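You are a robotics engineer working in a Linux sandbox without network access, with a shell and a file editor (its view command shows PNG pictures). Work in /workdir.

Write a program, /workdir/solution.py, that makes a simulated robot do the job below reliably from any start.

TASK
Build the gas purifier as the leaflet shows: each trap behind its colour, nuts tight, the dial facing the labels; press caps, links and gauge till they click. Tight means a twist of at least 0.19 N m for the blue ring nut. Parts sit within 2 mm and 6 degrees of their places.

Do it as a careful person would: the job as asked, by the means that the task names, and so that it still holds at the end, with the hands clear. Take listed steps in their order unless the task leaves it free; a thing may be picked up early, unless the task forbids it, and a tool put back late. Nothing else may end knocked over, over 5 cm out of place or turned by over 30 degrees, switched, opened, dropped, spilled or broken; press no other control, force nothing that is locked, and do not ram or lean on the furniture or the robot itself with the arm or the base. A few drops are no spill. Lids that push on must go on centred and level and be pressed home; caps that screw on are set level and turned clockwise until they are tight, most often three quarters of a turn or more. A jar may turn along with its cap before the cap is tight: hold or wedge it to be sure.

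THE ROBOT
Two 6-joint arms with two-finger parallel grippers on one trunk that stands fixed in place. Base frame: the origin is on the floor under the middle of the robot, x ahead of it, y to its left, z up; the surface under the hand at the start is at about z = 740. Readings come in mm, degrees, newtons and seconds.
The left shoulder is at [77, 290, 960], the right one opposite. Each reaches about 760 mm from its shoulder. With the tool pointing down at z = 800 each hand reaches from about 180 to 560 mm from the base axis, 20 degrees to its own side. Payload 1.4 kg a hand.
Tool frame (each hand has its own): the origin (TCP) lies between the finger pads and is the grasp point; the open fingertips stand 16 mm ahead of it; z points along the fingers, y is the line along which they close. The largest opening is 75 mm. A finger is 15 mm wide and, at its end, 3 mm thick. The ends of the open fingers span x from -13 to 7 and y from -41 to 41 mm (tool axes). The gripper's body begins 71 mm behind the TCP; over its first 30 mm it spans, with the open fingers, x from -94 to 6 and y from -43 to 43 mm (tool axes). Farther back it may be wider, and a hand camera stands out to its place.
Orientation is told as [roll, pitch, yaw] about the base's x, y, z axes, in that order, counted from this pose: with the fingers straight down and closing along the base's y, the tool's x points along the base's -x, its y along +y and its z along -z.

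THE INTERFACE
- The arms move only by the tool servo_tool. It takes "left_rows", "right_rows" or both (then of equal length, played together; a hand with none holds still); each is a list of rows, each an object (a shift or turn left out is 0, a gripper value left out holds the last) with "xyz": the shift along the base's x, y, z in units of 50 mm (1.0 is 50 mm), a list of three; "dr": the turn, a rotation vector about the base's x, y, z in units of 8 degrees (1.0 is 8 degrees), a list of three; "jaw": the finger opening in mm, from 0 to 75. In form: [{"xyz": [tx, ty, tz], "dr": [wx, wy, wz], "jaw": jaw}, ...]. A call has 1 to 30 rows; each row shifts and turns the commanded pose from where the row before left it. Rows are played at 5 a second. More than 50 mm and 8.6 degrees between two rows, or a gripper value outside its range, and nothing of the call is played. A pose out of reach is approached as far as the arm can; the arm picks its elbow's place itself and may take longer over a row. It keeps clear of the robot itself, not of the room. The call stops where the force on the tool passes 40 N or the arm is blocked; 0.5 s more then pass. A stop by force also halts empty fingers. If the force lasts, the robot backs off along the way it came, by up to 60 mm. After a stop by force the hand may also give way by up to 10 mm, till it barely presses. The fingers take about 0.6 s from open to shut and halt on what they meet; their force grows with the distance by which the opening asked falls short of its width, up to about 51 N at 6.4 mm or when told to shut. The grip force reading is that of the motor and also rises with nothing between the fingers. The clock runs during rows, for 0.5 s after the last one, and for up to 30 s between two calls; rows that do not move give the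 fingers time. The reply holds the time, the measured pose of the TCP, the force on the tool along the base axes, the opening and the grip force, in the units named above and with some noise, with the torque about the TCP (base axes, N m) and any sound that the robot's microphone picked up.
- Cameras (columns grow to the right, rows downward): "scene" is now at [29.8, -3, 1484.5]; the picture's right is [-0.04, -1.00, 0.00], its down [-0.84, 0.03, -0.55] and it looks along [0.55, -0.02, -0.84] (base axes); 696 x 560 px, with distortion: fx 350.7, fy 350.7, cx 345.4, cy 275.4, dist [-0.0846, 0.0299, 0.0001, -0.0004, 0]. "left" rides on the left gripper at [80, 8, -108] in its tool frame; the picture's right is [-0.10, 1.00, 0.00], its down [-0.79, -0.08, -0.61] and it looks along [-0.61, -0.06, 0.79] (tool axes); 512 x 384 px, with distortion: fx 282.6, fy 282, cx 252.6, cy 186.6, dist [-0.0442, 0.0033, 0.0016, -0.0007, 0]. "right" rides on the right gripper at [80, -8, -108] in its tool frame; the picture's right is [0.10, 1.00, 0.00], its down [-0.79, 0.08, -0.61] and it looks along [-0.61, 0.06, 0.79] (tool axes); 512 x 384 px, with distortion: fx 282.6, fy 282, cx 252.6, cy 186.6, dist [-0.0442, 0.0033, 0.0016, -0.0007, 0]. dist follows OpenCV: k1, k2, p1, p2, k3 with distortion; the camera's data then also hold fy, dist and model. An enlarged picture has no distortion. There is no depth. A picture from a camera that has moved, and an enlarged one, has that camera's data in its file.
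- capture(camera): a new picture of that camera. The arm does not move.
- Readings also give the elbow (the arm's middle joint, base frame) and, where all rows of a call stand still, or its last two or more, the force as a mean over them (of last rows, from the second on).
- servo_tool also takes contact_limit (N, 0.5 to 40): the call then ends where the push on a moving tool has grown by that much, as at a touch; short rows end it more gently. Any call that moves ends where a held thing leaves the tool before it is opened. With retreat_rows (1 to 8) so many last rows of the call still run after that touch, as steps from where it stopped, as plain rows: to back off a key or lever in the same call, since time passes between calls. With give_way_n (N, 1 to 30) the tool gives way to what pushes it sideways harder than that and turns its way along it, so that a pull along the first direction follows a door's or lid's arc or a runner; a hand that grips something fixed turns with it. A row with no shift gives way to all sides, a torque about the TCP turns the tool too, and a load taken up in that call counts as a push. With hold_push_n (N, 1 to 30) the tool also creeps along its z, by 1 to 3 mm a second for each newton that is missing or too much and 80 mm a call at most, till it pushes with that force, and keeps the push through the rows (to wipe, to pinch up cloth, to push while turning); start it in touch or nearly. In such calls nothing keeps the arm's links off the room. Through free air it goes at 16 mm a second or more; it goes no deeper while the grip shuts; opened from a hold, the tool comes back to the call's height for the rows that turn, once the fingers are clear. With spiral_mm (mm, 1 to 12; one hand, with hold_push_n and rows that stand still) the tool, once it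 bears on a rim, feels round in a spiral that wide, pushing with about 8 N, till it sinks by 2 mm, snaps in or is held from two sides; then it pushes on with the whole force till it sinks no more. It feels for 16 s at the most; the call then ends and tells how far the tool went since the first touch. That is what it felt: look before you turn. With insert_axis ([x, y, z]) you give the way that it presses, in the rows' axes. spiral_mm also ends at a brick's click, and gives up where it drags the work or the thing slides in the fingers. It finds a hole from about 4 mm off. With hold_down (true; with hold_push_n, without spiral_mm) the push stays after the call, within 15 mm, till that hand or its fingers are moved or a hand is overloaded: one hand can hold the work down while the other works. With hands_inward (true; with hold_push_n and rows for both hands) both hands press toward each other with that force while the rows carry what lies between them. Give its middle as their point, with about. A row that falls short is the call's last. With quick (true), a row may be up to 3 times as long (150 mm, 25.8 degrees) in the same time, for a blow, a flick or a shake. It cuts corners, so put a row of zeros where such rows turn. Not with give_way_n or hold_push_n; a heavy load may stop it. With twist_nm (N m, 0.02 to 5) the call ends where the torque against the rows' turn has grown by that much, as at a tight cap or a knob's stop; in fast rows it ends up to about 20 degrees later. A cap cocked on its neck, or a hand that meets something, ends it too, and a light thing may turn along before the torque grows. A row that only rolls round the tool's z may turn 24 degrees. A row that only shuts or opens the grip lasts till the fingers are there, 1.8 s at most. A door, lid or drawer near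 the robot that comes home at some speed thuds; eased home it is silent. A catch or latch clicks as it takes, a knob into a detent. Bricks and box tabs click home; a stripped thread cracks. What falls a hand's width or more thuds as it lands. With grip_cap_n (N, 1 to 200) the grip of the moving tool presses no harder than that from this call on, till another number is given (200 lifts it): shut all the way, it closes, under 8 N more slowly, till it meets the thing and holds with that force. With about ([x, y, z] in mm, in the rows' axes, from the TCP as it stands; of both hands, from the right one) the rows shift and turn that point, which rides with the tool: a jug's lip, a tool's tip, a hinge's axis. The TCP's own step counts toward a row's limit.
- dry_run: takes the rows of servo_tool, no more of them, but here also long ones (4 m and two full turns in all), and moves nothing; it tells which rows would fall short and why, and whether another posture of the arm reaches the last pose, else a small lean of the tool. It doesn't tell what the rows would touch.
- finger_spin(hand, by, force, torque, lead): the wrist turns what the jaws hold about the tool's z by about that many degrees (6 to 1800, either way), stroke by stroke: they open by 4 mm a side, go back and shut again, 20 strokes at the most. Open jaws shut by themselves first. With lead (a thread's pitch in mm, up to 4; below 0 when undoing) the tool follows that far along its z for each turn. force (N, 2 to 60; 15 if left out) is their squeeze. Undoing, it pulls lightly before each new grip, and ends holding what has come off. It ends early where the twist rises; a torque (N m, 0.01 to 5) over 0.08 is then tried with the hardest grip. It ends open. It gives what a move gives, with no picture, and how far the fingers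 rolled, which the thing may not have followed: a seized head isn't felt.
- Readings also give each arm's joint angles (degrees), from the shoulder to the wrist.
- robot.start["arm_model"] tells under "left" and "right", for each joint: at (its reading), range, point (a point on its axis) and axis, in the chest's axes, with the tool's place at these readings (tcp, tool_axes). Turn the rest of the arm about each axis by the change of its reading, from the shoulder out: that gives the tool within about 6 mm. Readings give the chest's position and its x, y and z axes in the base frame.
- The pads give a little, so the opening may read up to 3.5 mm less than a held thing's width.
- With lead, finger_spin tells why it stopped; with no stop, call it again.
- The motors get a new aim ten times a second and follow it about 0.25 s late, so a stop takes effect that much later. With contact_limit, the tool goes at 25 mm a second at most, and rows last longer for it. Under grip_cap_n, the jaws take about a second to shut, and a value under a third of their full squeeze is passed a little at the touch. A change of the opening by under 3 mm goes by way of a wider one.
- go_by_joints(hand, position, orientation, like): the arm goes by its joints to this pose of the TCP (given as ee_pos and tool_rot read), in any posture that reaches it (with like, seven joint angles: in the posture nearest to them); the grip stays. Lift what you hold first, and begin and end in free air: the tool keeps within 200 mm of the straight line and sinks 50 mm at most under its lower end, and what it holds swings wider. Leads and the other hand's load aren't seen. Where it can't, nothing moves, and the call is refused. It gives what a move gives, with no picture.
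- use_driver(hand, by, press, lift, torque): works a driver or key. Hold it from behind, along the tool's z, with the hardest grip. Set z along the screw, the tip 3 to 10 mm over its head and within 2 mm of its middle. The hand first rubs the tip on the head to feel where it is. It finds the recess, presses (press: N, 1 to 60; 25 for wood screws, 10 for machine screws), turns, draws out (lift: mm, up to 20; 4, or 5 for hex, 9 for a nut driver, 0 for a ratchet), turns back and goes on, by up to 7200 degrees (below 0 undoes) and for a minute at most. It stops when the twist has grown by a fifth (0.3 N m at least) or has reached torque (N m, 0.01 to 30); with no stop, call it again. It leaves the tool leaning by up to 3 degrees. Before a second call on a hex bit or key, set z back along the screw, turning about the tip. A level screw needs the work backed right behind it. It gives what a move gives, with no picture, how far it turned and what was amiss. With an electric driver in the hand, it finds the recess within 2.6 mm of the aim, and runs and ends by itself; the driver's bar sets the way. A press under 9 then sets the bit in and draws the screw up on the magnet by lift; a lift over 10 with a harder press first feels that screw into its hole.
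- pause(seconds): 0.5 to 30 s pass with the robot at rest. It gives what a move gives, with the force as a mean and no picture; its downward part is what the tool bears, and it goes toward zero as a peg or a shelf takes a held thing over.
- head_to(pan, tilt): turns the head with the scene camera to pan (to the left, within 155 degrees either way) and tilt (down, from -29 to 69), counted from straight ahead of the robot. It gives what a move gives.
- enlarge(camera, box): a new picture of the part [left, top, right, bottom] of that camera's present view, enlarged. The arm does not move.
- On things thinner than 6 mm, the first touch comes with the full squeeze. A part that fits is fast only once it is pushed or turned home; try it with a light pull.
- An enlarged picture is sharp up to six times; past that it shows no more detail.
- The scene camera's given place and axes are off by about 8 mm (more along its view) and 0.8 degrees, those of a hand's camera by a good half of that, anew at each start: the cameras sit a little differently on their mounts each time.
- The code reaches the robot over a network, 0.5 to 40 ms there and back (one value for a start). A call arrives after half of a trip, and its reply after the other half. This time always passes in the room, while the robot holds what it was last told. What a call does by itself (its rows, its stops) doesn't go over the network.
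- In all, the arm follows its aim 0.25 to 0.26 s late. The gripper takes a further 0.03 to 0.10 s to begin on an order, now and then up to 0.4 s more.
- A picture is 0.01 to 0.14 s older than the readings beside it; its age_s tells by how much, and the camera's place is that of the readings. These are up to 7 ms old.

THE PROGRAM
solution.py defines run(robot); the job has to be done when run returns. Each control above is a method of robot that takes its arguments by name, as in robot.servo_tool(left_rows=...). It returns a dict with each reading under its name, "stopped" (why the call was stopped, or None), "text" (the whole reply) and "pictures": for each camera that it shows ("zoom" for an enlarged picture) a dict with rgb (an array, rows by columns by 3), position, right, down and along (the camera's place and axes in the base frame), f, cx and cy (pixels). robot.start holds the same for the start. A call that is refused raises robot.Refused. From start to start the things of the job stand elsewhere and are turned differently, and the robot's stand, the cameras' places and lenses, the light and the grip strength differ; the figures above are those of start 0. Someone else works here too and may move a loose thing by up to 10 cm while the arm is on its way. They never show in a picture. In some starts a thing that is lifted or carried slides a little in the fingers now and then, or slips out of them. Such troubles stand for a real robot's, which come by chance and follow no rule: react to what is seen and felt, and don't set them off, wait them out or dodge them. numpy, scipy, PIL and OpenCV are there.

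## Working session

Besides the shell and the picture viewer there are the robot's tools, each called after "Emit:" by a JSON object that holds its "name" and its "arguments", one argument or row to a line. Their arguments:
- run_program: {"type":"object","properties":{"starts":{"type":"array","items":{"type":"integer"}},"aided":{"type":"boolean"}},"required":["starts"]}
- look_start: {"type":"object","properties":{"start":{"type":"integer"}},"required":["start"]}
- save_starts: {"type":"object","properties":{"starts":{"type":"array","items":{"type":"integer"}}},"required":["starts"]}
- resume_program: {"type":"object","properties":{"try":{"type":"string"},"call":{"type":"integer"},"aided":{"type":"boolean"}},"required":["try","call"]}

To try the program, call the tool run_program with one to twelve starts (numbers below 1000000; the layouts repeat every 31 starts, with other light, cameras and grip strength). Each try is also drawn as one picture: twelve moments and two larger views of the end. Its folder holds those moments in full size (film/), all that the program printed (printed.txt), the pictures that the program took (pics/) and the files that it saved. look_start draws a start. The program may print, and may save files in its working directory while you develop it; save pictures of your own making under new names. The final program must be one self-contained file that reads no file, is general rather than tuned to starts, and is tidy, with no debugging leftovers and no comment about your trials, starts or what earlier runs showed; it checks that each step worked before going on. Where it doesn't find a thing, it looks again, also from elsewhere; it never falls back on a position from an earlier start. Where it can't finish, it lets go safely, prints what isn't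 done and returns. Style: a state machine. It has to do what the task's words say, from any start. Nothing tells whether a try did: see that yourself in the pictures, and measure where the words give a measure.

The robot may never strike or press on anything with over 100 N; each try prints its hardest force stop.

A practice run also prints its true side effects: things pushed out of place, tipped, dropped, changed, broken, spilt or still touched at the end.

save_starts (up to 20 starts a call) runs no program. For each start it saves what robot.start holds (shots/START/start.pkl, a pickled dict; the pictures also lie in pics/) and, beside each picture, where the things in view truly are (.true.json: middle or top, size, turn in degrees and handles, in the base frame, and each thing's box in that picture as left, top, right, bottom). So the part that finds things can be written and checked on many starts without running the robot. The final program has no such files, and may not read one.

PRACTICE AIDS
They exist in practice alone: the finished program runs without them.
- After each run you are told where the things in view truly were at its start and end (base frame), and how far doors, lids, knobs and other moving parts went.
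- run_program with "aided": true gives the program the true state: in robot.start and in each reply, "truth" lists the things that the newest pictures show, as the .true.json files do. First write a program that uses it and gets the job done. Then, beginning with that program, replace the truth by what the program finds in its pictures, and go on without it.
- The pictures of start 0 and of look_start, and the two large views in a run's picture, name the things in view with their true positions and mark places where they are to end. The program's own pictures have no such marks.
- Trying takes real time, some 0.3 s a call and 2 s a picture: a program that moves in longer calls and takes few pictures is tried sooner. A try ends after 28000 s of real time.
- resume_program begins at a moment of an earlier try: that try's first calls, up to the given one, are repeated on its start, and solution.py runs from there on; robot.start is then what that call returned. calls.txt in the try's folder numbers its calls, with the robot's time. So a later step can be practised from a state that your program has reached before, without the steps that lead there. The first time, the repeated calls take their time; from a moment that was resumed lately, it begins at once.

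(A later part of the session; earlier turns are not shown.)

```bash
cd /workdir && cat src/55_plan.py src/70_planner.py
```

```text
# ---------------------------------------------------------------- keeping clear

def clearance(balls, solids, enough=40.0):
    """The least distance between each set of balls (x, y, z, radius) and the solids."""
    flat = balls.reshape(-1, 4).astype(np.float32)
    least = np.full(len(flat), enough, np.float32)
    low, high = flat[:, :3] - flat[:, 3:] - enough, flat[:, :3] + flat[:, 3:] + enough
    all_low, all_high = low.min(0, initial=np.inf), high.max(0, initial=-np.inf)
    for T, half_x, half_y, rounding, half_z in solids:
        span = np.abs(T[:3, :3]) @ (half_x + rounding, half_y + rounding, half_z)
        first, last = T[:3, 3] - span, T[:3, 3] + span
        if (first > all_high).any() or (last < all_low).any():
            continue
        near = np.flatnonzero((low[:, 2] < last[2]) & (low[:, 0] < last[0]) & (high[:, 0] > first[0])
                              & (low[:, 1] < last[1]) & (high[:, 1] > first[1]))
        x, y, z = (np.abs(carry(inverse(T), flat[near, :3])) - (half_x, half_y, half_z)).T
        gap = off_corner(off_corner(x, y) - rounding, z)
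        least[near] = np.minimum(least[near], gap - flat[near, 3])
    return least.reshape(balls.shape[:-1]).min(-1, initial=enough)


class Room:
    """What a hand has to keep clear of: floors, which it may come close to, and all other solids."""

    def __init__(self, floors, solids):
        self.floors, self.solids = floors, solids

    def costs(self, arm, tools, gaps, rise):
        """How awkward each tool pose is, with the way straight up from it; infinite where it can't be taken."""
        levels = np.linspace(0, rise, 2 + int(rise / 60))
        q = arm.joints_for(np.array([shift(0, 0, level) @ tools for level in levels]))
        slack = leeway(q).min(0)
        costs = np.full(slack.shape, np.inf)
        able = (slack > 2 * DEG) & (np.abs(tools[..., 2, 1]) < 0.6)
        q, slack, tools = q[:, able], slack[able], tools[able]
        balls = arm.balls(q, np.broadcast_to(gaps, able.shape)[able])
        above, beside = clearance(balls[0], self.floors, 2), clearance(balls, self.solids, 14).min(0)
        costs[able] = (np.where((above > -1) & (beside > 0.5), 0, np.inf) + 3 * (1 - beside / 14) ** 2
                       + (np.arccos(np.clip(-tools[:, 2, 2], -1, 1)) / (40 * DEG)) ** 2
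                       + 2 * np.maximum(1 - slack / (14 * DEG), 0) ** 2 + 3 * tools[:, 2, 1] ** 2
                       + 0.3 * q[0, :, 4] ** 2 + 0.1 * q[0, :, 5] ** 2)
        return costs

    def holds(self, arm, kind, T, rise, spare):
        """For each grasp, the least cost of holding a thing at a pose, and the tool's pose for it."""
        tools = T @ kind.turns[:, None] @ kind.grasps
        costs = self.costs(arm, tools, np.minimum(kind.widths + spare, WIDEST), rise) + kind.costs
        best = costs.argmin(0), np.arange(costs.shape[1])
        return costs[best], tools[best]


# ---------------------------------------------------------------- choosing what to do

HOVER, PICK_SPARE, PLACE_SPARE, RAKE = 22.0, 16.0, 10.0, 70.0
REGRASP, EASY = 1.5, 3.7


@dataclass(eq=False)
class Job:
    """A place on the plate to fill. Heights count from the seat: where the part enters, where it is caught,
    where it is let go, and from where it finds its way alone if it is well centred."""
    kind: Kind
    seat: np.ndarray
    entry: float
    caught: float
    release: float = 0.0
    drop: float = 0.0
    thing: Thing = None
    done: bool = False
    turned: float = 0.0

    @property
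    def clicks(self):
        return self.kind in (CAP, LINK, GAUGE)


def leaflet():
    """The steps of the leaflet in their order, each with its jobs."""
    def on_sockets(kinds, z, *heights):
        return [Job(kind, shift(*socket, z), *heights) for kind, socket in zip(kinds, SOCKETS)]

    return [on_sockets([SEAL] * 3, 28, 10, 8.7, 8.7, 11.5),
            on_sockets(TRAPS, 33, 6, 3),
            on_sockets([SLEEVE] * 3, 38, 85, 80, 2),
            on_sockets([NUT] * 3, 32, 82, 76, 20),
            on_sockets([CAP] * 3, 119, 9, 5),
            [Job(LINK, shift(x, PORTS[0][1], 22), 10, 6) for x in (-42, 42)],
            [Job(GAUGE, shift(*PORTS[0], 22), 10, 6)]]


@dataclass
class Move:
    """An arm takes a thing with a grasp and brings it to a goal: its job's seat, or a free place if there is no job.

    With a stroke, it turns the thing at its goal instead, by that angle at a time; if it rakes, it does not grasp."""
    cost: float
    arm: Arm
    thing: Thing
    grasp: int
    tool: np.ndarray
    goal: np.ndarray
    job: Job
    stroke: float = 0.0
    rakes: bool = False


def cheapest(options):
    return min((option for option in options if option and option.cost < np.inf), key=lambda option: option.cost,
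               default=None)


class Planner:
    def __init__(self, scene, arms):
        self.scene, self.arms = scene, arms
        self.grudges, self.shunned, self.carried = {}, [], None

    def grudge(self, kind, deed):
        """Extra costs, by arm and grasp, of what has been tried in vain."""
        return self.grudges.setdefault((kind, deed), np.zeros((len(self.arms), len(kind.grasps))))

    def holds(self, room, kind, T, rise, spare):
        costs, tools = zip(*(room.holds(arm, kind, T, rise, spare) for arm in self.arms))
        return np.array(costs), np.array(tools)

    def seatings(self, room, job, plate):
        """The cost of fitting a part with each arm and grasp, and the part's pose at its seat."""
        up = shift(0, 0, job.release)
        costs, tools = self.holds(room, job.kind, up @ plate @ job.seat, job.entry + HOVER - job.release, PLACE_SPARE)
        marks, hovering = carry(plate, PLATE.shape.points[::12]), shift(0, 0, job.entry - job.release) @ tools
        costs += [2 * np.maximum(1 - arm.sees(T, marks) / 0.2, 0) for arm, T in zip(self.arms, hovering)]
        return costs + self.grudge(job.kind, "fit"), inverse(up) @ tools @ np.linalg.inv(job.kind.grasps)

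    def lift(self, thing):
        """How far a thing has to rise to come free of all round it."""
        heights = np.arange(35, 125, 10)
        balls = np.c_[thing.corners, np.zeros(len(thing.corners))] + np.outer(heights, np.r_[EZ, 0])[:, None]
        under = [solid for other in self.scene.fitted if norm((other.middle - thing.middle)[:2]) < 15 for solid in other.solids]
        return heights[np.argmax(clearance(balls, under) > 15)]

    def picks(self, thing, room=None):
        """The cost of taking a thing with each arm and grasp, and the tool's pose for it.

        The hand may stay a little high, and a narrow grasp may come askew, since it draws the thing straight."""
        if self.carried:
            costs = np.full((len(self.arms), len(thing.kind.grasps)), np.inf)
            if thing is self.carried.thing:
                costs[self.arms.index(self.carried.arm), self.carried.grasp] = 0
            return costs, np.broadcast_to(self.carried.tool, costs.shape + (4, 4))
        kind, room, rise = thing.kind, room or self.scene.room(thing), self.lift(thing) + 10
        liberties = [(np.eye(4), 0.0), (shift(0, 0, 2), 1.0)]
        if not kind.round:
            liberties += [(about(thing.middle, turn(angle * DEG * EZ)), np.where(kind.widths < 25, abs(angle) / 8, np.inf))
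                          for angle in (-26, -13, 13, 26)]
        costs, tools = map(np.array, zip(*(self.holds(room, kind, motion @ thing.pose, rise, PICK_SPARE)
                                           for motion, _ in liberties)))
        costs = np.array([cost + extra for cost, (_, extra) in zip(costs, liberties)])
        best = costs.argmin(0), *np.indices(costs.shape[1:])
        return costs[best] + self.grudge(kind, "take"), tools[best]

    def tighten(self, job, room=None, plate=None):
        """The best way to turn a nut at its seat."""
        room, plate = room or self.scene.room(job.thing), self.scene.plate.pose if plate is None else plate
        count, step, T = 72, 5 * DEG, shift(0, 0, -3) @ plate @ job.seat
        tools = np.array([shift(T[:3, 3]) @ spin(EZ, -i * step) for i in range(count)])[:, None] @ NUT.grasps
        options = []
        for arm, grudge in zip(self.arms, self.grudge(NUT, "turn")):
            worst = costs = room.costs(arm, tools, NUT.widths + PLACE_SPARE, 10) + grudge
            for length in range(1, 19):
                worst = np.maximum(worst, np.roll(costs, -length, 0))
                first, grasp = np.unravel_index(worst.argmin(), worst.shape)
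                options.append(Move(worst.min() + 3 * np.log(18 / length), arm, job.thing, grasp, tools[first, grasp], T,
                                    job, length * step))
        return cheapest(option for option in options if option.stroke > 12 * DEG)

    def free_places(self, kind, posture, solids, each):
        """Poses in which a thing can be set down with room round it, near the middle and near each arm."""
        scene, core = self.scene, carry(posture, kind.core)
        spots = grid(480, 20) + (400, 0, TABLE)
        cores = spots[:, None] + (core - core[1]) * (1, 1, 0)
        cores = cores[(scene.inside_table(cores).min(1) > kind.girth + 30) & (spots[:, 0] < 680)]
        rim = scene.floor((cores[:, :, None] + grid(kind.girth + 6, kind.girth + 6)).reshape(-1, 3)).reshape(len(cores), -1)
        cores[..., 2] = rim[:, :1]
        room = clearance(np.insert(cores + 15 * EZ, 3, kind.girth, 2), solids)
        good = (np.ptp(rim, axis=1) == 0) & (room > 14)
        spots, cramped = cores[good, 1], 4 * (40 - room[good])
        poses = []
        for wish in [(400, 0), (400, 250), (400, -250), (400, 0)] * each * bool(len(spots)):
            spot = spots[np.argmin(norm(spots[:, :2] - wish, axis=1) + cramped)]
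            cramped = cramped + 500 * (norm(spots - spot, axis=1) < 70)
            poses.append(shift(spot - np.r_[core[1, :2], carry(posture, kind.corners)[:, 2].min()]) @ posture)
        return poses

    def stopovers(self, thing, rests, fence=(), each=2):
        """The costs of setting a thing down at free places with each arm and grasp, and its poses there."""
        kind, room, up = thing.kind, self.scene.room(thing), shift(0, 0, 1.5)
        postures = [spin(EZ, angle * DEG) @ rest for rest in rests
                    for angle in range(0, 1 if kind.round and abs(rest[2, 2]) > 0.99 else 360, 45)]
        poses = [T for posture in postures
                 for T in self.free_places(kind, posture, [*room.solids, *fence, *self.shunned], each)]
        costs, tools = map(np.array, zip(*(self.holds(room, kind, up @ T, 45, PICK_SPARE + 4) for T in poses or [up])))
        return costs, inverse(up) @ tools @ np.linalg.inv(kind.grasps)

    def move(self, thing, picks, costs, goals, job):
        """The cheapest move, given the costs and goals by place, arm and grasp."""
        total = picks[0] + costs
        place, arm, grasp = np.unravel_index(total.argmin(), total.shape)
        return Move(total.min(), self.arms[arm], thing, grasp, picks[1][arm, grasp], goals[place, arm, grasp], job)

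    def fit(self, job):
        """The next move toward a job: straight to its seat, or to a place where the part is taken anew."""
        scene, options = self.scene, []
        for thing in [self.carried.thing] if self.carried else scene.loose:
            if thing.kind is job.kind:
                picks, (costs, goals) = self.picks(thing), self.seatings(scene.room(thing), job, scene.plate.pose)
                options.append((self.move(thing, picks, 3 * costs[None], goals[None], job), picks, 3 * costs))
        best = cheapest(option[0] for option in options if not self.carried or self.carried.job)
        for ways, each, rounds in (1, 2, 1), (4, 1, 1), (4, 1, 2):
            for direct, picks, onward in sorted(options, key=lambda option: option[1][0].min()):
                if picks[0].min() + onward.min() + REGRASP + 1 < (best.cost if best else np.inf):
                    costs, goals = self.stopovers(direct.thing, job.kind.rests[:ways], each=each)
                    for _ in range(rounds):
                        via = costs + (costs + onward).min((1, 2), keepdims=True) + REGRASP
                        onward = via.min(0)
                    best = cheapest([best, self.move(direct.thing, picks, via, goals, None)])
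            if best and (best.thing.upright or ways > 1):
                break
        return best

    def aside(self, thing, fence):
        """A move that takes a thing out of fenced-off solids."""
        rests = thing.kind.rests[:1 if thing.upright else None]
        return cheapest([self.move(thing, self.picks(thing), *self.stopovers(thing, rests, fence, 1), None)])

    def unblock(self, job):
        """A move that takes away what keeps the hands from a job's seat or from its part, or draws the part near."""
        scene = self.scene
        wanted = [thing for thing in scene.loose if thing.kind is job.kind
                  and self.picks(thing, scene.room(*scene.loose))[0].min() < np.inf]
        blocked = [thing.middle for thing in wanted]
        if self.seatings(scene.room(), job, scene.plate.pose)[0].min() == np.inf or job.thing:
            blocked, wanted = [(scene.plate.pose @ job.seat)[:3, 3]], []
        for spot in blocked:
            for thing in sorted(scene.loose, key=lambda thing: norm(thing.middle - spot) - thing.kind.radius):
                if 1 < norm(thing.middle - spot) < 170:
                    move = self.aside(thing, [drum(170, -200, 200, shift(spot))])
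                    if move:
                        return move
        return cheapest(self.rake(thing) for thing in scene.loose if thing.kind is job.kind)

    def rake(self, thing):
        """A move that draws a flat thing into reach, with the shut fingers laid on it as far back as they get."""
        room, top = self.scene.room(thing), thing.corners[:, 2].max()
        arm = min(self.arms, key=lambda arm: norm(thing.middle - arm.root))
        out = unit((thing.middle - arm.root) * (1, 1, 0))
        if top > TABLE + 30 or self.picks(thing, self.bare_room())[0].min() < np.inf:
            return None
        for beyond, pitch, side, swerve in product(np.linspace(1.3, -0.5, 10), range(50, 67, 2), (-1, 1), (0, -15, 15)):
            tip = np.r_[thing.middle[:2], top] + beyond * thing.kind.radius * out
            axes = leaning_hand(heading(out) + swerve * DEG, pitch * DEG, side * np.pi / 2)
            tool = shift(tip) @ axes @ shift(-1, 3 * np.sign(axes[2, 1]), -TIP)
            q = arm.joints_for(np.array([shift(-way * out) @ tool for way in (0, RAKE / 2, RAKE)]))
            if leeway(q).min() > 2 * DEG and clearance(arm.balls(q, np.zeros(3)), room.floors + room.solids).min() > 1:
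                return Move(0.0, arm, thing, 0, tool, shift(-RAKE * out) @ thing.pose, None, rakes=True)
        return None

    def bare_room(self, *solids):
        return Room(self.scene.room().floors, [*self.scene.furniture, *solids])

    def room_ahead(self, plate, kind, seat=None):
        """The room without loose parts once the purifier on a plate is built up to a kind, but for one seat."""
        solids = Thing(PLATE, plate).solids
        for step in leaflet():
            solids += [solid for job in step if not np.array_equal(job.seat, seat)
                       for solid in Thing(job.kind, plate @ job.seat).solids]
            if any(job.kind is kind for job in step):
                break
        return self.bare_room(*solids)

    def shut_in(self, plate, things):
        """Those of the things that a hand could take but for the plate at a pose."""
        rooms = self.bare_room(*Thing(PLATE, plate).solids), self.bare_room()
        return [thing for thing in things if self.picks(thing, rooms[0])[0].min() == np.inf
                and self.picks(thing, rooms[1])[0].min() < np.inf]

    def hardship(self, plate, limit):
        """The cost of the hardest job with the plate at a pose; the count ends once it passes the limit."""
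        worst = 0.0
        for job in reversed(sum(leaflet(), [])):
            if job.kind in (NUT, LINK, GAUGE) and worst < limit:
                room = self.room_ahead(plate, job.kind, job.seat)
                worst = max(worst, (1.6 if job.clicks else 1) * self.seatings(room, job, plate)[0].min())
                if job.kind is NUT:
                    strokes = self.tighten(job, room, plate)
                    worst = max(worst, strokes.cost / 2 if strokes else np.inf)
        return worst

    def plate_goal(self):
        """The nearest pose to which the plate can slide so that every job is in easy reach; None if it may stay."""
        scene, plate = self.scene, self.scene.plate
        shut_in = self.shut_in(plate.pose, scene.loose)
        least, goal = np.inf if shut_in else self.hardship(plate.pose, 99), None
        rim = np.vstack([np.linspace(a, b, 12) for a, b in pairwise(rectangle(0, 0, 135, 68, 4)[[0, 1, 2, 3, 0]])]
                        + [rectangle(0, -30, 151, 7, 12)])
        fixed, ways = scene.furniture + [board.solids[0] for board in scene.boards], []
        for step in grid(150, 30) if least > 1.2 * EASY else ():
            for angle in np.radians([0, -15, 15, -30, 30]) if step[0] <= 0 else ():
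                end = screw(np.r_[step, 0, 0, angle], plate.middle) @ plate.pose
                balls = np.insert(carry_all(self.slide(end)[1:], rim).reshape(-1, 3), 3, 0, 1)
                if (abs(angle) * 170 < norm(step) and clearance(balls, fixed) > 4
                        and scene.inside_table(carry(end, rim)).min() > 10):
                    crowd = sum(clearance(balls, thing.solids) < 20 for thing in scene.loose)
                    ways.append((norm(step) + 150 * abs(angle) + 40 * crowd, end))
        for _, end in sorted(ways, key=lambda way: way[0]):
            hardship = self.hardship(end, min(least, 99)) if least > EASY and not self.shut_in(end, shut_in) else least
            if hardship < least - 0.2:
                least, goal = hardship, end
        return goal

    def slide(self, goal):
        """The plate's poses on its way to a goal."""
        plate = self.scene.plate
        step = screw_of(goal @ inverse(plate.pose), plate.middle)
        return np.array([screw(share * step, plate.middle) @ plate.pose for share in np.linspace(0, 1, 6)])

    def drag(self, goal):
        """The next move toward sliding the plate: first what is in its way is taken aside."""
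        scene, way = self.scene, self.slide(goal)
        fence = [slab(175, 95, 0, 150, T) for T in way]
        socket = Thing(SOCKET, scene.plate.pose @ shift(*SOCKETS[1], 0))
        room = scene.room(scene.plate)
        tools = socket.pose @ SOCKET.turns[:, None] @ SOCKET.grasps
        options = []
        for arm in self.arms:
            costs = Room([scene.plate.solids[0]], scene.plate.solids[1:]).costs(arm, tools, SOCKET.widths + PICK_SPARE, 45)
            costs += np.max([room.costs(arm, T @ inverse(way[0]) @ tools, WIDEST, 45) for T in way], 0)
            best = np.unravel_index(costs.argmin(), costs.shape)
            options.append(Move(costs[best], arm, socket, best[1], tools[best], goal, None))
        for thing in sorted(scene.loose, key=lambda thing: norm(thing.middle - socket.middle)):
            if clearance(np.insert(thing.corners, 3, 0, 1), fence) < 0:
                return self.aside(thing, fence)
        return cheapest(options)

    def fetch_early(self):
        """A move that brings out a part which the purifier would later stand in the way of."""
        scene = self.scene
        for thing in scene.loose:
            later = self.picks(thing, self.room_ahead(scene.plate.pose, thing.kind))[0].min()
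            if later > 5 and later > self.picks(thing)[0].min() + 1:
                move = self.aside(thing, [slab(175, 105, 0, 150, scene.plate.pose)])
                if move:
                    return move
        return None
```

```bash
cd /workdir && cat src/45_arm.py
```

```text
# ---------------------------------------------------------------- moving an arm

class Setback(Exception):
    """A step did not work; the state machine looks again and goes on from what it finds."""


class Link:
    """The line to the robot: keeps the newest readings and the sounds heard."""

    def __init__(self, robot):
        self.robot, self.readings, self.sounds = robot, dict(robot.start), []

    def call(self, name, **arguments):
        try:
            reply = getattr(self.robot, name)(**arguments)
        except self.robot.Refused as refusal:
            raise Setback(f"{name} was refused: {refusal}") from None
        self.readings.update(reply)
        self.sounds += [line for line in reply["text"].splitlines() if line.startswith("heard")]
        return reply

    def zoom(self, camera, wide, points, most):
        """An enlarged picture that shows the points; wide tells where they lie in the camera's full view."""
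        lens = self.robot.start["pictures"][camera]
        size = np.array(lens["rgb"].shape[1::-1])
        local = carry(inverse(wide), points)
        flat = np.clip(local[:, :2] / np.maximum(local[:, 2:], 1), -1.3, 1.3)
        r2 = np.sum(flat ** 2, 1, keepdims=True)
        pixels = (lens["cx"], lens["cy"]) + lens["f"] * flat * (1 + lens["dist"][0] * r2 + lens["dist"][1] * r2 ** 2)
        half = size / 2 * np.clip((np.ptp(pixels, axis=0) / size).max(), 1 / most, 1)
        middle = np.clip((pixels.min(0) + pixels.max(0)) / 2, half, size - half)
        box = np.round(np.r_[middle - half, middle + half]).astype(int).tolist()
        return View(self.call("enlarge", camera=camera, box=box)["pictures"]["zoom"])


class Arm:
    """An arm with a running estimate of where its hand and camera truly are, and of its joints' friction."""

    def __init__(self, link, side):
        self.link, self.side, self.sign = link, side, 1 if side == "left" else -1
        self.given_mount = inverse(self.read_pose) @ View(link.robot.start["pictures"][side]).given
        self.aim, self.jaw = None, WIDEST
        self.home = np.radians([62 * self.sign, -12, 0, 80, 0, 0])
        self.forget()

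    def forget(self):
        """Goes back to the readings as they are, with their full doubt."""
        self.base, self.offsets, self.mount, self.fixed_at = np.eye(4), np.zeros(6), self.given_mount, self.q
        self.doubt = np.diag(np.r_[12, 12, 4, np.radians([0.2, 0.2, 1, 1.2, 1.2, 1.2, 3, 3, 3]),
                                   6, 6, 6, np.radians([0.5, 0.5, 0.5])] ** 2)

    def reading(self, name):
        return np.array(self.link.readings[f"{self.side}_{name}"], float)

    @property
    def read_pose(self):
        R = Rotation.from_euler("xyz", self.reading("tool_rot"), degrees=True).as_matrix()
        return pose(R @ FINGERS_DOWN, self.reading("ee_pos"))

    @property
    def q(self):
        return solve(self.sign, self.read_pose)

    @property
    def gap(self):
        return float(self.reading("finger_gap"))

    @property
    def tool(self):
        return self.tool_at(self.q)

    @property
    def root(self):
        return carry(self.base, (60, 300 * self.sign, 960))

    def tool_at(self, q):
        return self.base @ chain(self.sign, q + self.offsets)[2]

    def joints_for(self, T):
        return solve(self.sign, inverse(self.base) @ T) - self.offsets

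    def jacobian(self, q, point):
        axes, points, _ = chain(self.sign, q + self.offsets)
        axes, points = axes @ self.base[:3, :3].T, carry(self.base, points)
        return np.c_[np.cross(axes, point - points), axes].T

    def balls(self, q, gap, held=np.zeros((0, 3))):
        """Balls (x, y, z, radius) round the hand, what it holds, the wrist and the forearm, for many postures."""
        axes, points, T = chain(self.sign, q + self.offsets)
        hand = np.vstack([HAND_BALLS, np.c_[held, np.zeros((len(held), 2))]])
        opened = hand[:, 4:] * (np.asarray(gap)[..., None] / 2 * T[..., :3, 1])[..., None, :]
        side, up = axes[..., 3, :], axes[..., 4, :]
        motor = points[..., 4:5, :] + MOTOR_BALLS[:, :3] @ np.stack([np.cross(side, up), side, up], -2)
        shares = np.array([[0, 0.5, 0.5], [0, 1, 0], [0.2, 0.8, 0], [0.4, 0.6, 0], [0.7, 0.3, 0]])
        centres = np.concatenate([carry_all(T, hand[:, :3]) + opened, motor, shares @ points[..., 2:5, :]], -2)
        return np.insert(carry(self.base, centres), 3, np.r_[hand[:, 3], MOTOR_BALLS[:, 3], 42, 42, 45, 50, 50], -1)

    def screens(self, whole=True):
        """The solids of the hand, and of the whole arm, as they may hide things from a camera."""
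        T = self.tool
        bodies = [(FINGERS[side], T @ shift(0, side * self.gap / 2, 0)) for side in FINGERS]
        limbs = Shape()
        if not whole:
            limbs.hulls = BODY.hulls[:1]
            return bodies + [(limbs, T)]
        axes, points, _ = chain(self.sign, self.q + self.offsets)
        limbs.tube(points[4], points[4] + 95 * axes[4], 38)
        for a, b in zip(points[1:4], points[2:5]):
            limbs.tube(a - 30 * unit(b - a), b + 30 * unit(b - a), 45)
        return bodies + [(BODY, T), (limbs, self.base)]

    # ---- seeing

    def look(self, points=None, most=3.0):
        """A picture of the hand's camera: its full view, or enlarged round the given points."""
        camera = self.tool @ self.mount
        if points is None:
            points, most = carry(camera, [EZ]), 1
        view = self.link.zoom(self.side, camera, points, most)
        view.pose, view.screens = camera, self.screens(whole=False)
        return view

    def sees(self, tools, points):
        """The share of the points that lie in the camera's view at each tool pose."""
        local = carry_all(np.linalg.inv(tools @ self.mount), points)
        return (np.abs(local[..., :2]) < (0.88, 0.65) * local[..., 2:]).all(-1).mean(-1)

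    def absorb(self, rates, view, points, tangents, least):
        """Fits edges of known place and corrects the estimate; rates tells how it moves the camera."""
        expected = rates @ self.doubt @ rates.T + np.linalg.inv(belief(0.1, 0.03))
        prior = np.linalg.inv(expected)
        fit = seek([(view, points, tangents)], view.eye, prior)
        if fit.score < least or fit.count < 60:
            return False
        gain = self.doubt @ rates.T @ prior
        self.doubt = self.doubt - gain @ (expected - np.linalg.inv(fit.information)) @ gain.T
        return gain, inverse(fit.motion) @ view.pose

    def correct(self, step):
        self.base = screw(step[:6], self.root) @ self.base
        self.offsets = self.offsets + step[6:12]
        self.mount = screw(step[12:], self.mount[:3, 3]) @ self.mount

    def find_fingers(self):
        """Learns how the camera sits on the hand from where it sees the fingers."""
        view = self.look()
        view.pose = self.mount
        points = np.vstack([FINGERS[side].points + side * self.gap / 2 * EY for side in FINGERS])
        tangents = np.vstack([finger.tangents for finger in FINGERS.values()])
        seen = view.shows(points)
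        found = self.absorb(np.eye(18)[12:], view, points[seen], tangents[seen], 0.4)
        if found:
            self.correct(found[0] @ screw_of(found[1] @ inverse(self.mount), view.eye))
        return bool(found)

    def fix(self, landmarks, others=(), least=0.33):
        """Learns where the hand truly is from a picture of landmarks; returns that picture or None."""
        q, view = self.q, self.look()
        drift = np.r_[0.7, 0.7, 0.7, np.radians([0, 0, 0, 0.2, 0.08, 0.08, 0.2, 0.2, 0.2]), np.zeros(6)]
        self.doubt = self.doubt + np.diag(drift ** 2) * np.clip(norm(q - self.fixed_at) / (40 * DEG), 0.15, 1)
        self.fixed_at = q
        rates = np.c_[np.eye(6), self.jacobian(q, view.eye), np.kron(np.eye(2), self.tool[:3, :3])]
        rates[:3, 3:6] = np.cross(np.eye(3), view.eye - self.root).T
        found = self.absorb(rates, view, *visible_edges(view, landmarks, others), least)
        if not found:
            return None
        for _ in range(3):
            self.correct(found[0] @ screw_of(found[1] @ inverse(view.pose), view.eye))
            view.pose = self.tool @ self.mount
        view.screens = self.screens(whole=False)
        return view

    # ---- moving

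    def take_aim(self):
        """Sets the commanded pose to where the hand is, so that it is known again."""
        self.aim = self.read_pose
        with suppress(Setback):
            self.link.call("go_by_joints", hand=self.side, position=self.reading("ee_pos").tolist(),
                           orientation=self.reading("tool_rot").tolist())

    def play(self, commands, jaw=None, rest=0, **options):
        """Sends joint commands as rows, then sets the opening and waits so many rows."""
        rows = []
        for T in chain(self.sign, np.clip(commands, LOWEST - DEG, HIGHEST))[2] if len(commands) else ():
            step = screw_of(T @ inverse(self.aim), self.aim[:3, 3]) / np.repeat([50, 8 * DEG], 3)
            count = int(max(norm(step[:3]), norm(step[3:])) / 0.98) + 1
            rows += [{"xyz": (step[:3] / count).tolist(), "dr": (step[3:] / count).tolist()}] * count
            self.aim = T
        if jaw is not None:
            self.jaw = float(np.clip(jaw, 0, WIDEST))
            rows.append({"jaw": self.jaw})
        rows += [{}] * rest
        for first in range(0, len(rows), 30):
            reply = self.link.call("servo_tool", **{f"{self.side}_rows": rows[first:first + 30]}, **options)
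            if reply["stopped"] or "out of reach" in reply["text"]:
                self.aim = None
                raise Setback(reply["stopped"] or "a pose is out of reach")

    def expect(self, q):
        """Makes sure that the wrist has got to its place: what holds the arm back shows in no force."""
        for rest in (0, 1):
            self.play((), rest=rest)
            if norm(np.subtract(*chain(self.sign, [self.q, q])[1][:, 3])) < 18:
                return
        raise Setback(f"the {self.side} arm is held back")

    def follow(self, path, loads=None, jaw=None, rest=0):
        """Moves through joint angles, one set a row, leading each joint by its friction and its load."""
        if self.aim is None:
            self.take_aim()
        previous = self.q
        lag = solve(self.sign, self.aim) - previous
        lead = np.clip(lag, -FRICTION, FRICTION)
        strain, commands = lag - lead, []
        for i, q in enumerate(path):
            lead = np.clip(lead + 3 * (q - previous), -FRICTION, FRICTION)
            share = min((i + 1) / min(len(path), 4), 1)
            commands.append(q + lead + (1 - share) * strain + share * (0 if loads is None else loads[i]))
            previous = q
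        self.play(np.array(commands), jaw, rest)

    def line(self, T, speed, begin=None):
        """Joint angles along the straight way to a tool pose, at about so many mm a row."""
        begin = self.tool if begin is None else begin
        step = screw_of(T @ inverse(begin), begin[:3, 3])
        count = int(max(norm(step[:3]), 250 * norm(step[3:])) / speed) + 1
        shares = np.arange(1, count + 1) / count
        if speed > 8:
            shares = np.r_[shares[:-1], 1 - 0.3 / count, 1]
        return self.joints_for(np.array([screw(share * step, begin[:3, 3]) @ begin for share in shares]))

    def glide(self, T, speed=15.0, **how):
        """Moves the tool straight to a pose."""
        path = self.line(T, speed)
        if leeway(path).min() < min(leeway(self.q), 0) - 1.5 * DEG:
            raise Setback("the straight way is out of reach")
        self.follow(path, **how)
        self.expect(path[-1])

    def sweep(self, corners, pace=1.0):
        """Moves through joint angles at travelling speed, easing in and out."""
        corners = np.vstack([self.q, corners])
        fine = np.vstack([np.linspace(a, b, 12, endpoint=False) for a, b in zip(corners, corners[1:])] + [corners[-1]])
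        T = self.tool_at(fine)
        rows = np.maximum(norm(np.diff(T[:, :3, 3], axis=0), axis=1) / 46,
                          norm(np.diff(T[:, :3, :3], axis=0), axis=(1, 2)) / np.sqrt(2) / (7.2 * DEG)) / pace
        along = np.r_[0, np.cumsum(rows + 1e-9)]
        count = int(along[-1] + 3)
        speed = np.minimum(np.minimum(np.arange(count) + 0.7, np.arange(count)[::-1] + 0.5) / 2, 1)
        stations = np.cumsum(speed) / speed.sum() * along[-1]
        self.follow(np.array([np.interp(stations, along, joint) for joint in fine.T]).T)
        self.expect(corners[-1])

    def travel(self, room, goal, held=np.zeros((0, 3))):
        """Goes to joint angles over the lowest way that keeps clear of the room."""
        begin = self.q
        ends = self.tool_at(np.array([begin, goal]))[:, :3, 3]
        ways = []
        for level, inward in product(TABLE + np.array([0, 80, 120, 160, 200, 250, 300]), (0, 70)):
            corners = [raised(q, level - p[2], inward) if level > p[2] else q for q, p in zip((begin, goal), ends)]
            way = np.vstack([np.linspace(a, b, n) for a, b, n in zip([begin] + corners, corners + [goal], (8, 30, 8))])
            free = clearance(self.balls(way, self.gap, held), room.floors + room.solids)
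            free -= 10 * np.maximum(min(*leeway(way[[0, -1]]), DEG) - leeway(way), 0) / DEG
            away = norm(self.tool_at(way)[:, None, :2, 3] - ends[:, :2], axis=2)
            lack = np.max(np.minimum((free[[0, -1]] - 3 + 0.2 * away).min(1), 22) - free)
            ways.append((max(lack, 0) + 0.002 * level, free.min() - min(free[0], free[-1], 0), corners))
            if lack <= 0:
                break
        _, spare, corners = min(ways, key=lambda way: way[0])
        if spare < -4:
            raise Setback("no free way for the arm")
        self.sweep(corners + [goal])

    def above(self, T, height):
        """Joint angles for a tool pose that is raised by a height, or for the nearest that the arm can take."""
        q = self.joints_for(shift(0, 0, height) @ T)
        return q if leeway(q) > DEG else np.clip(raised(self.joints_for(T), height), LOWEST + DEG, HIGHEST - DEG)

    def rise(self, height, ahead=0.0):
        """Goes straight up, or up and away from the trunk."""
        T, shares = self.tool, np.linspace(0, 1, int(max(height, ahead) / 10) + 2)[1:]
        self.follow([self.above(shift(share * ahead, 0, 0) @ T, share * height) for share in shares])

    def park(self, room):
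        if norm(self.q - self.home) > 8 * DEG:
            self.travel(room, self.home)

    def run_up(self, T, deeper=0.0, force=0.0, point=(0, 0, 0)):
        """Backs off upward and comes down to a pose, always alike, so that what it misses by repeats."""
        q = self.joints_for(T)
        up = self.joints_for(shift(0, 0, 10) @ T) - q
        sense = np.r_[1, np.sign(up[1:4]), -1, 1]
        back = sense * np.maximum(1.7 * np.abs(up), RUN_UP)
        depths = np.linspace(-10, deeper, int(3.5 + deeper / 3.3) + 1)
        down = self.joints_for(np.array([shift(0, 0, -depth) @ T for depth in depths]))
        way = np.vstack([q + [up + 2 * sense * FRICTION, back + sense * FRICTION, back + sense * FRICTION,
                              (back + up) / 2], down])
        if force:
            way = np.vstack([way, down[-1] + np.outer((0.5, 1), self.loads(down[-1:], -force * EZ, point))])
        self.play(way - sense * FRICTION, rest=1)

    def loads(self, path, force, point):
        """Joint leads that make a point in the tool's frame push with a force."""
        return [self.jacobian(q, carry(self.tool_at(q), point))[:3].T @ force / STIFFNESS for q in path]

    def open(self, gap):
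        self.play((), gap, rest=1)

    def shut(self):
        """Shuts the fingers softly, then hard; the joints' lead is taken off first, lest the hand creep on."""
        self.play([self.q], 0, rest=2, grip_cap_n=10)
        self.play((), 0, rest=1, grip_cap_n=200)

    def lower(self):
        """Goes down till the hand or its load touches something."""
        self.aim = None
        self.link.call("servo_tool", **{f"{self.side}_rows": [{"xyz": [0, 0, -0.2]}] * 30}, contact_limit=6)

    def relax(self):
        """Takes all push and twist off the hand where it stands."""
        self.follow([self.q] * 3)
```

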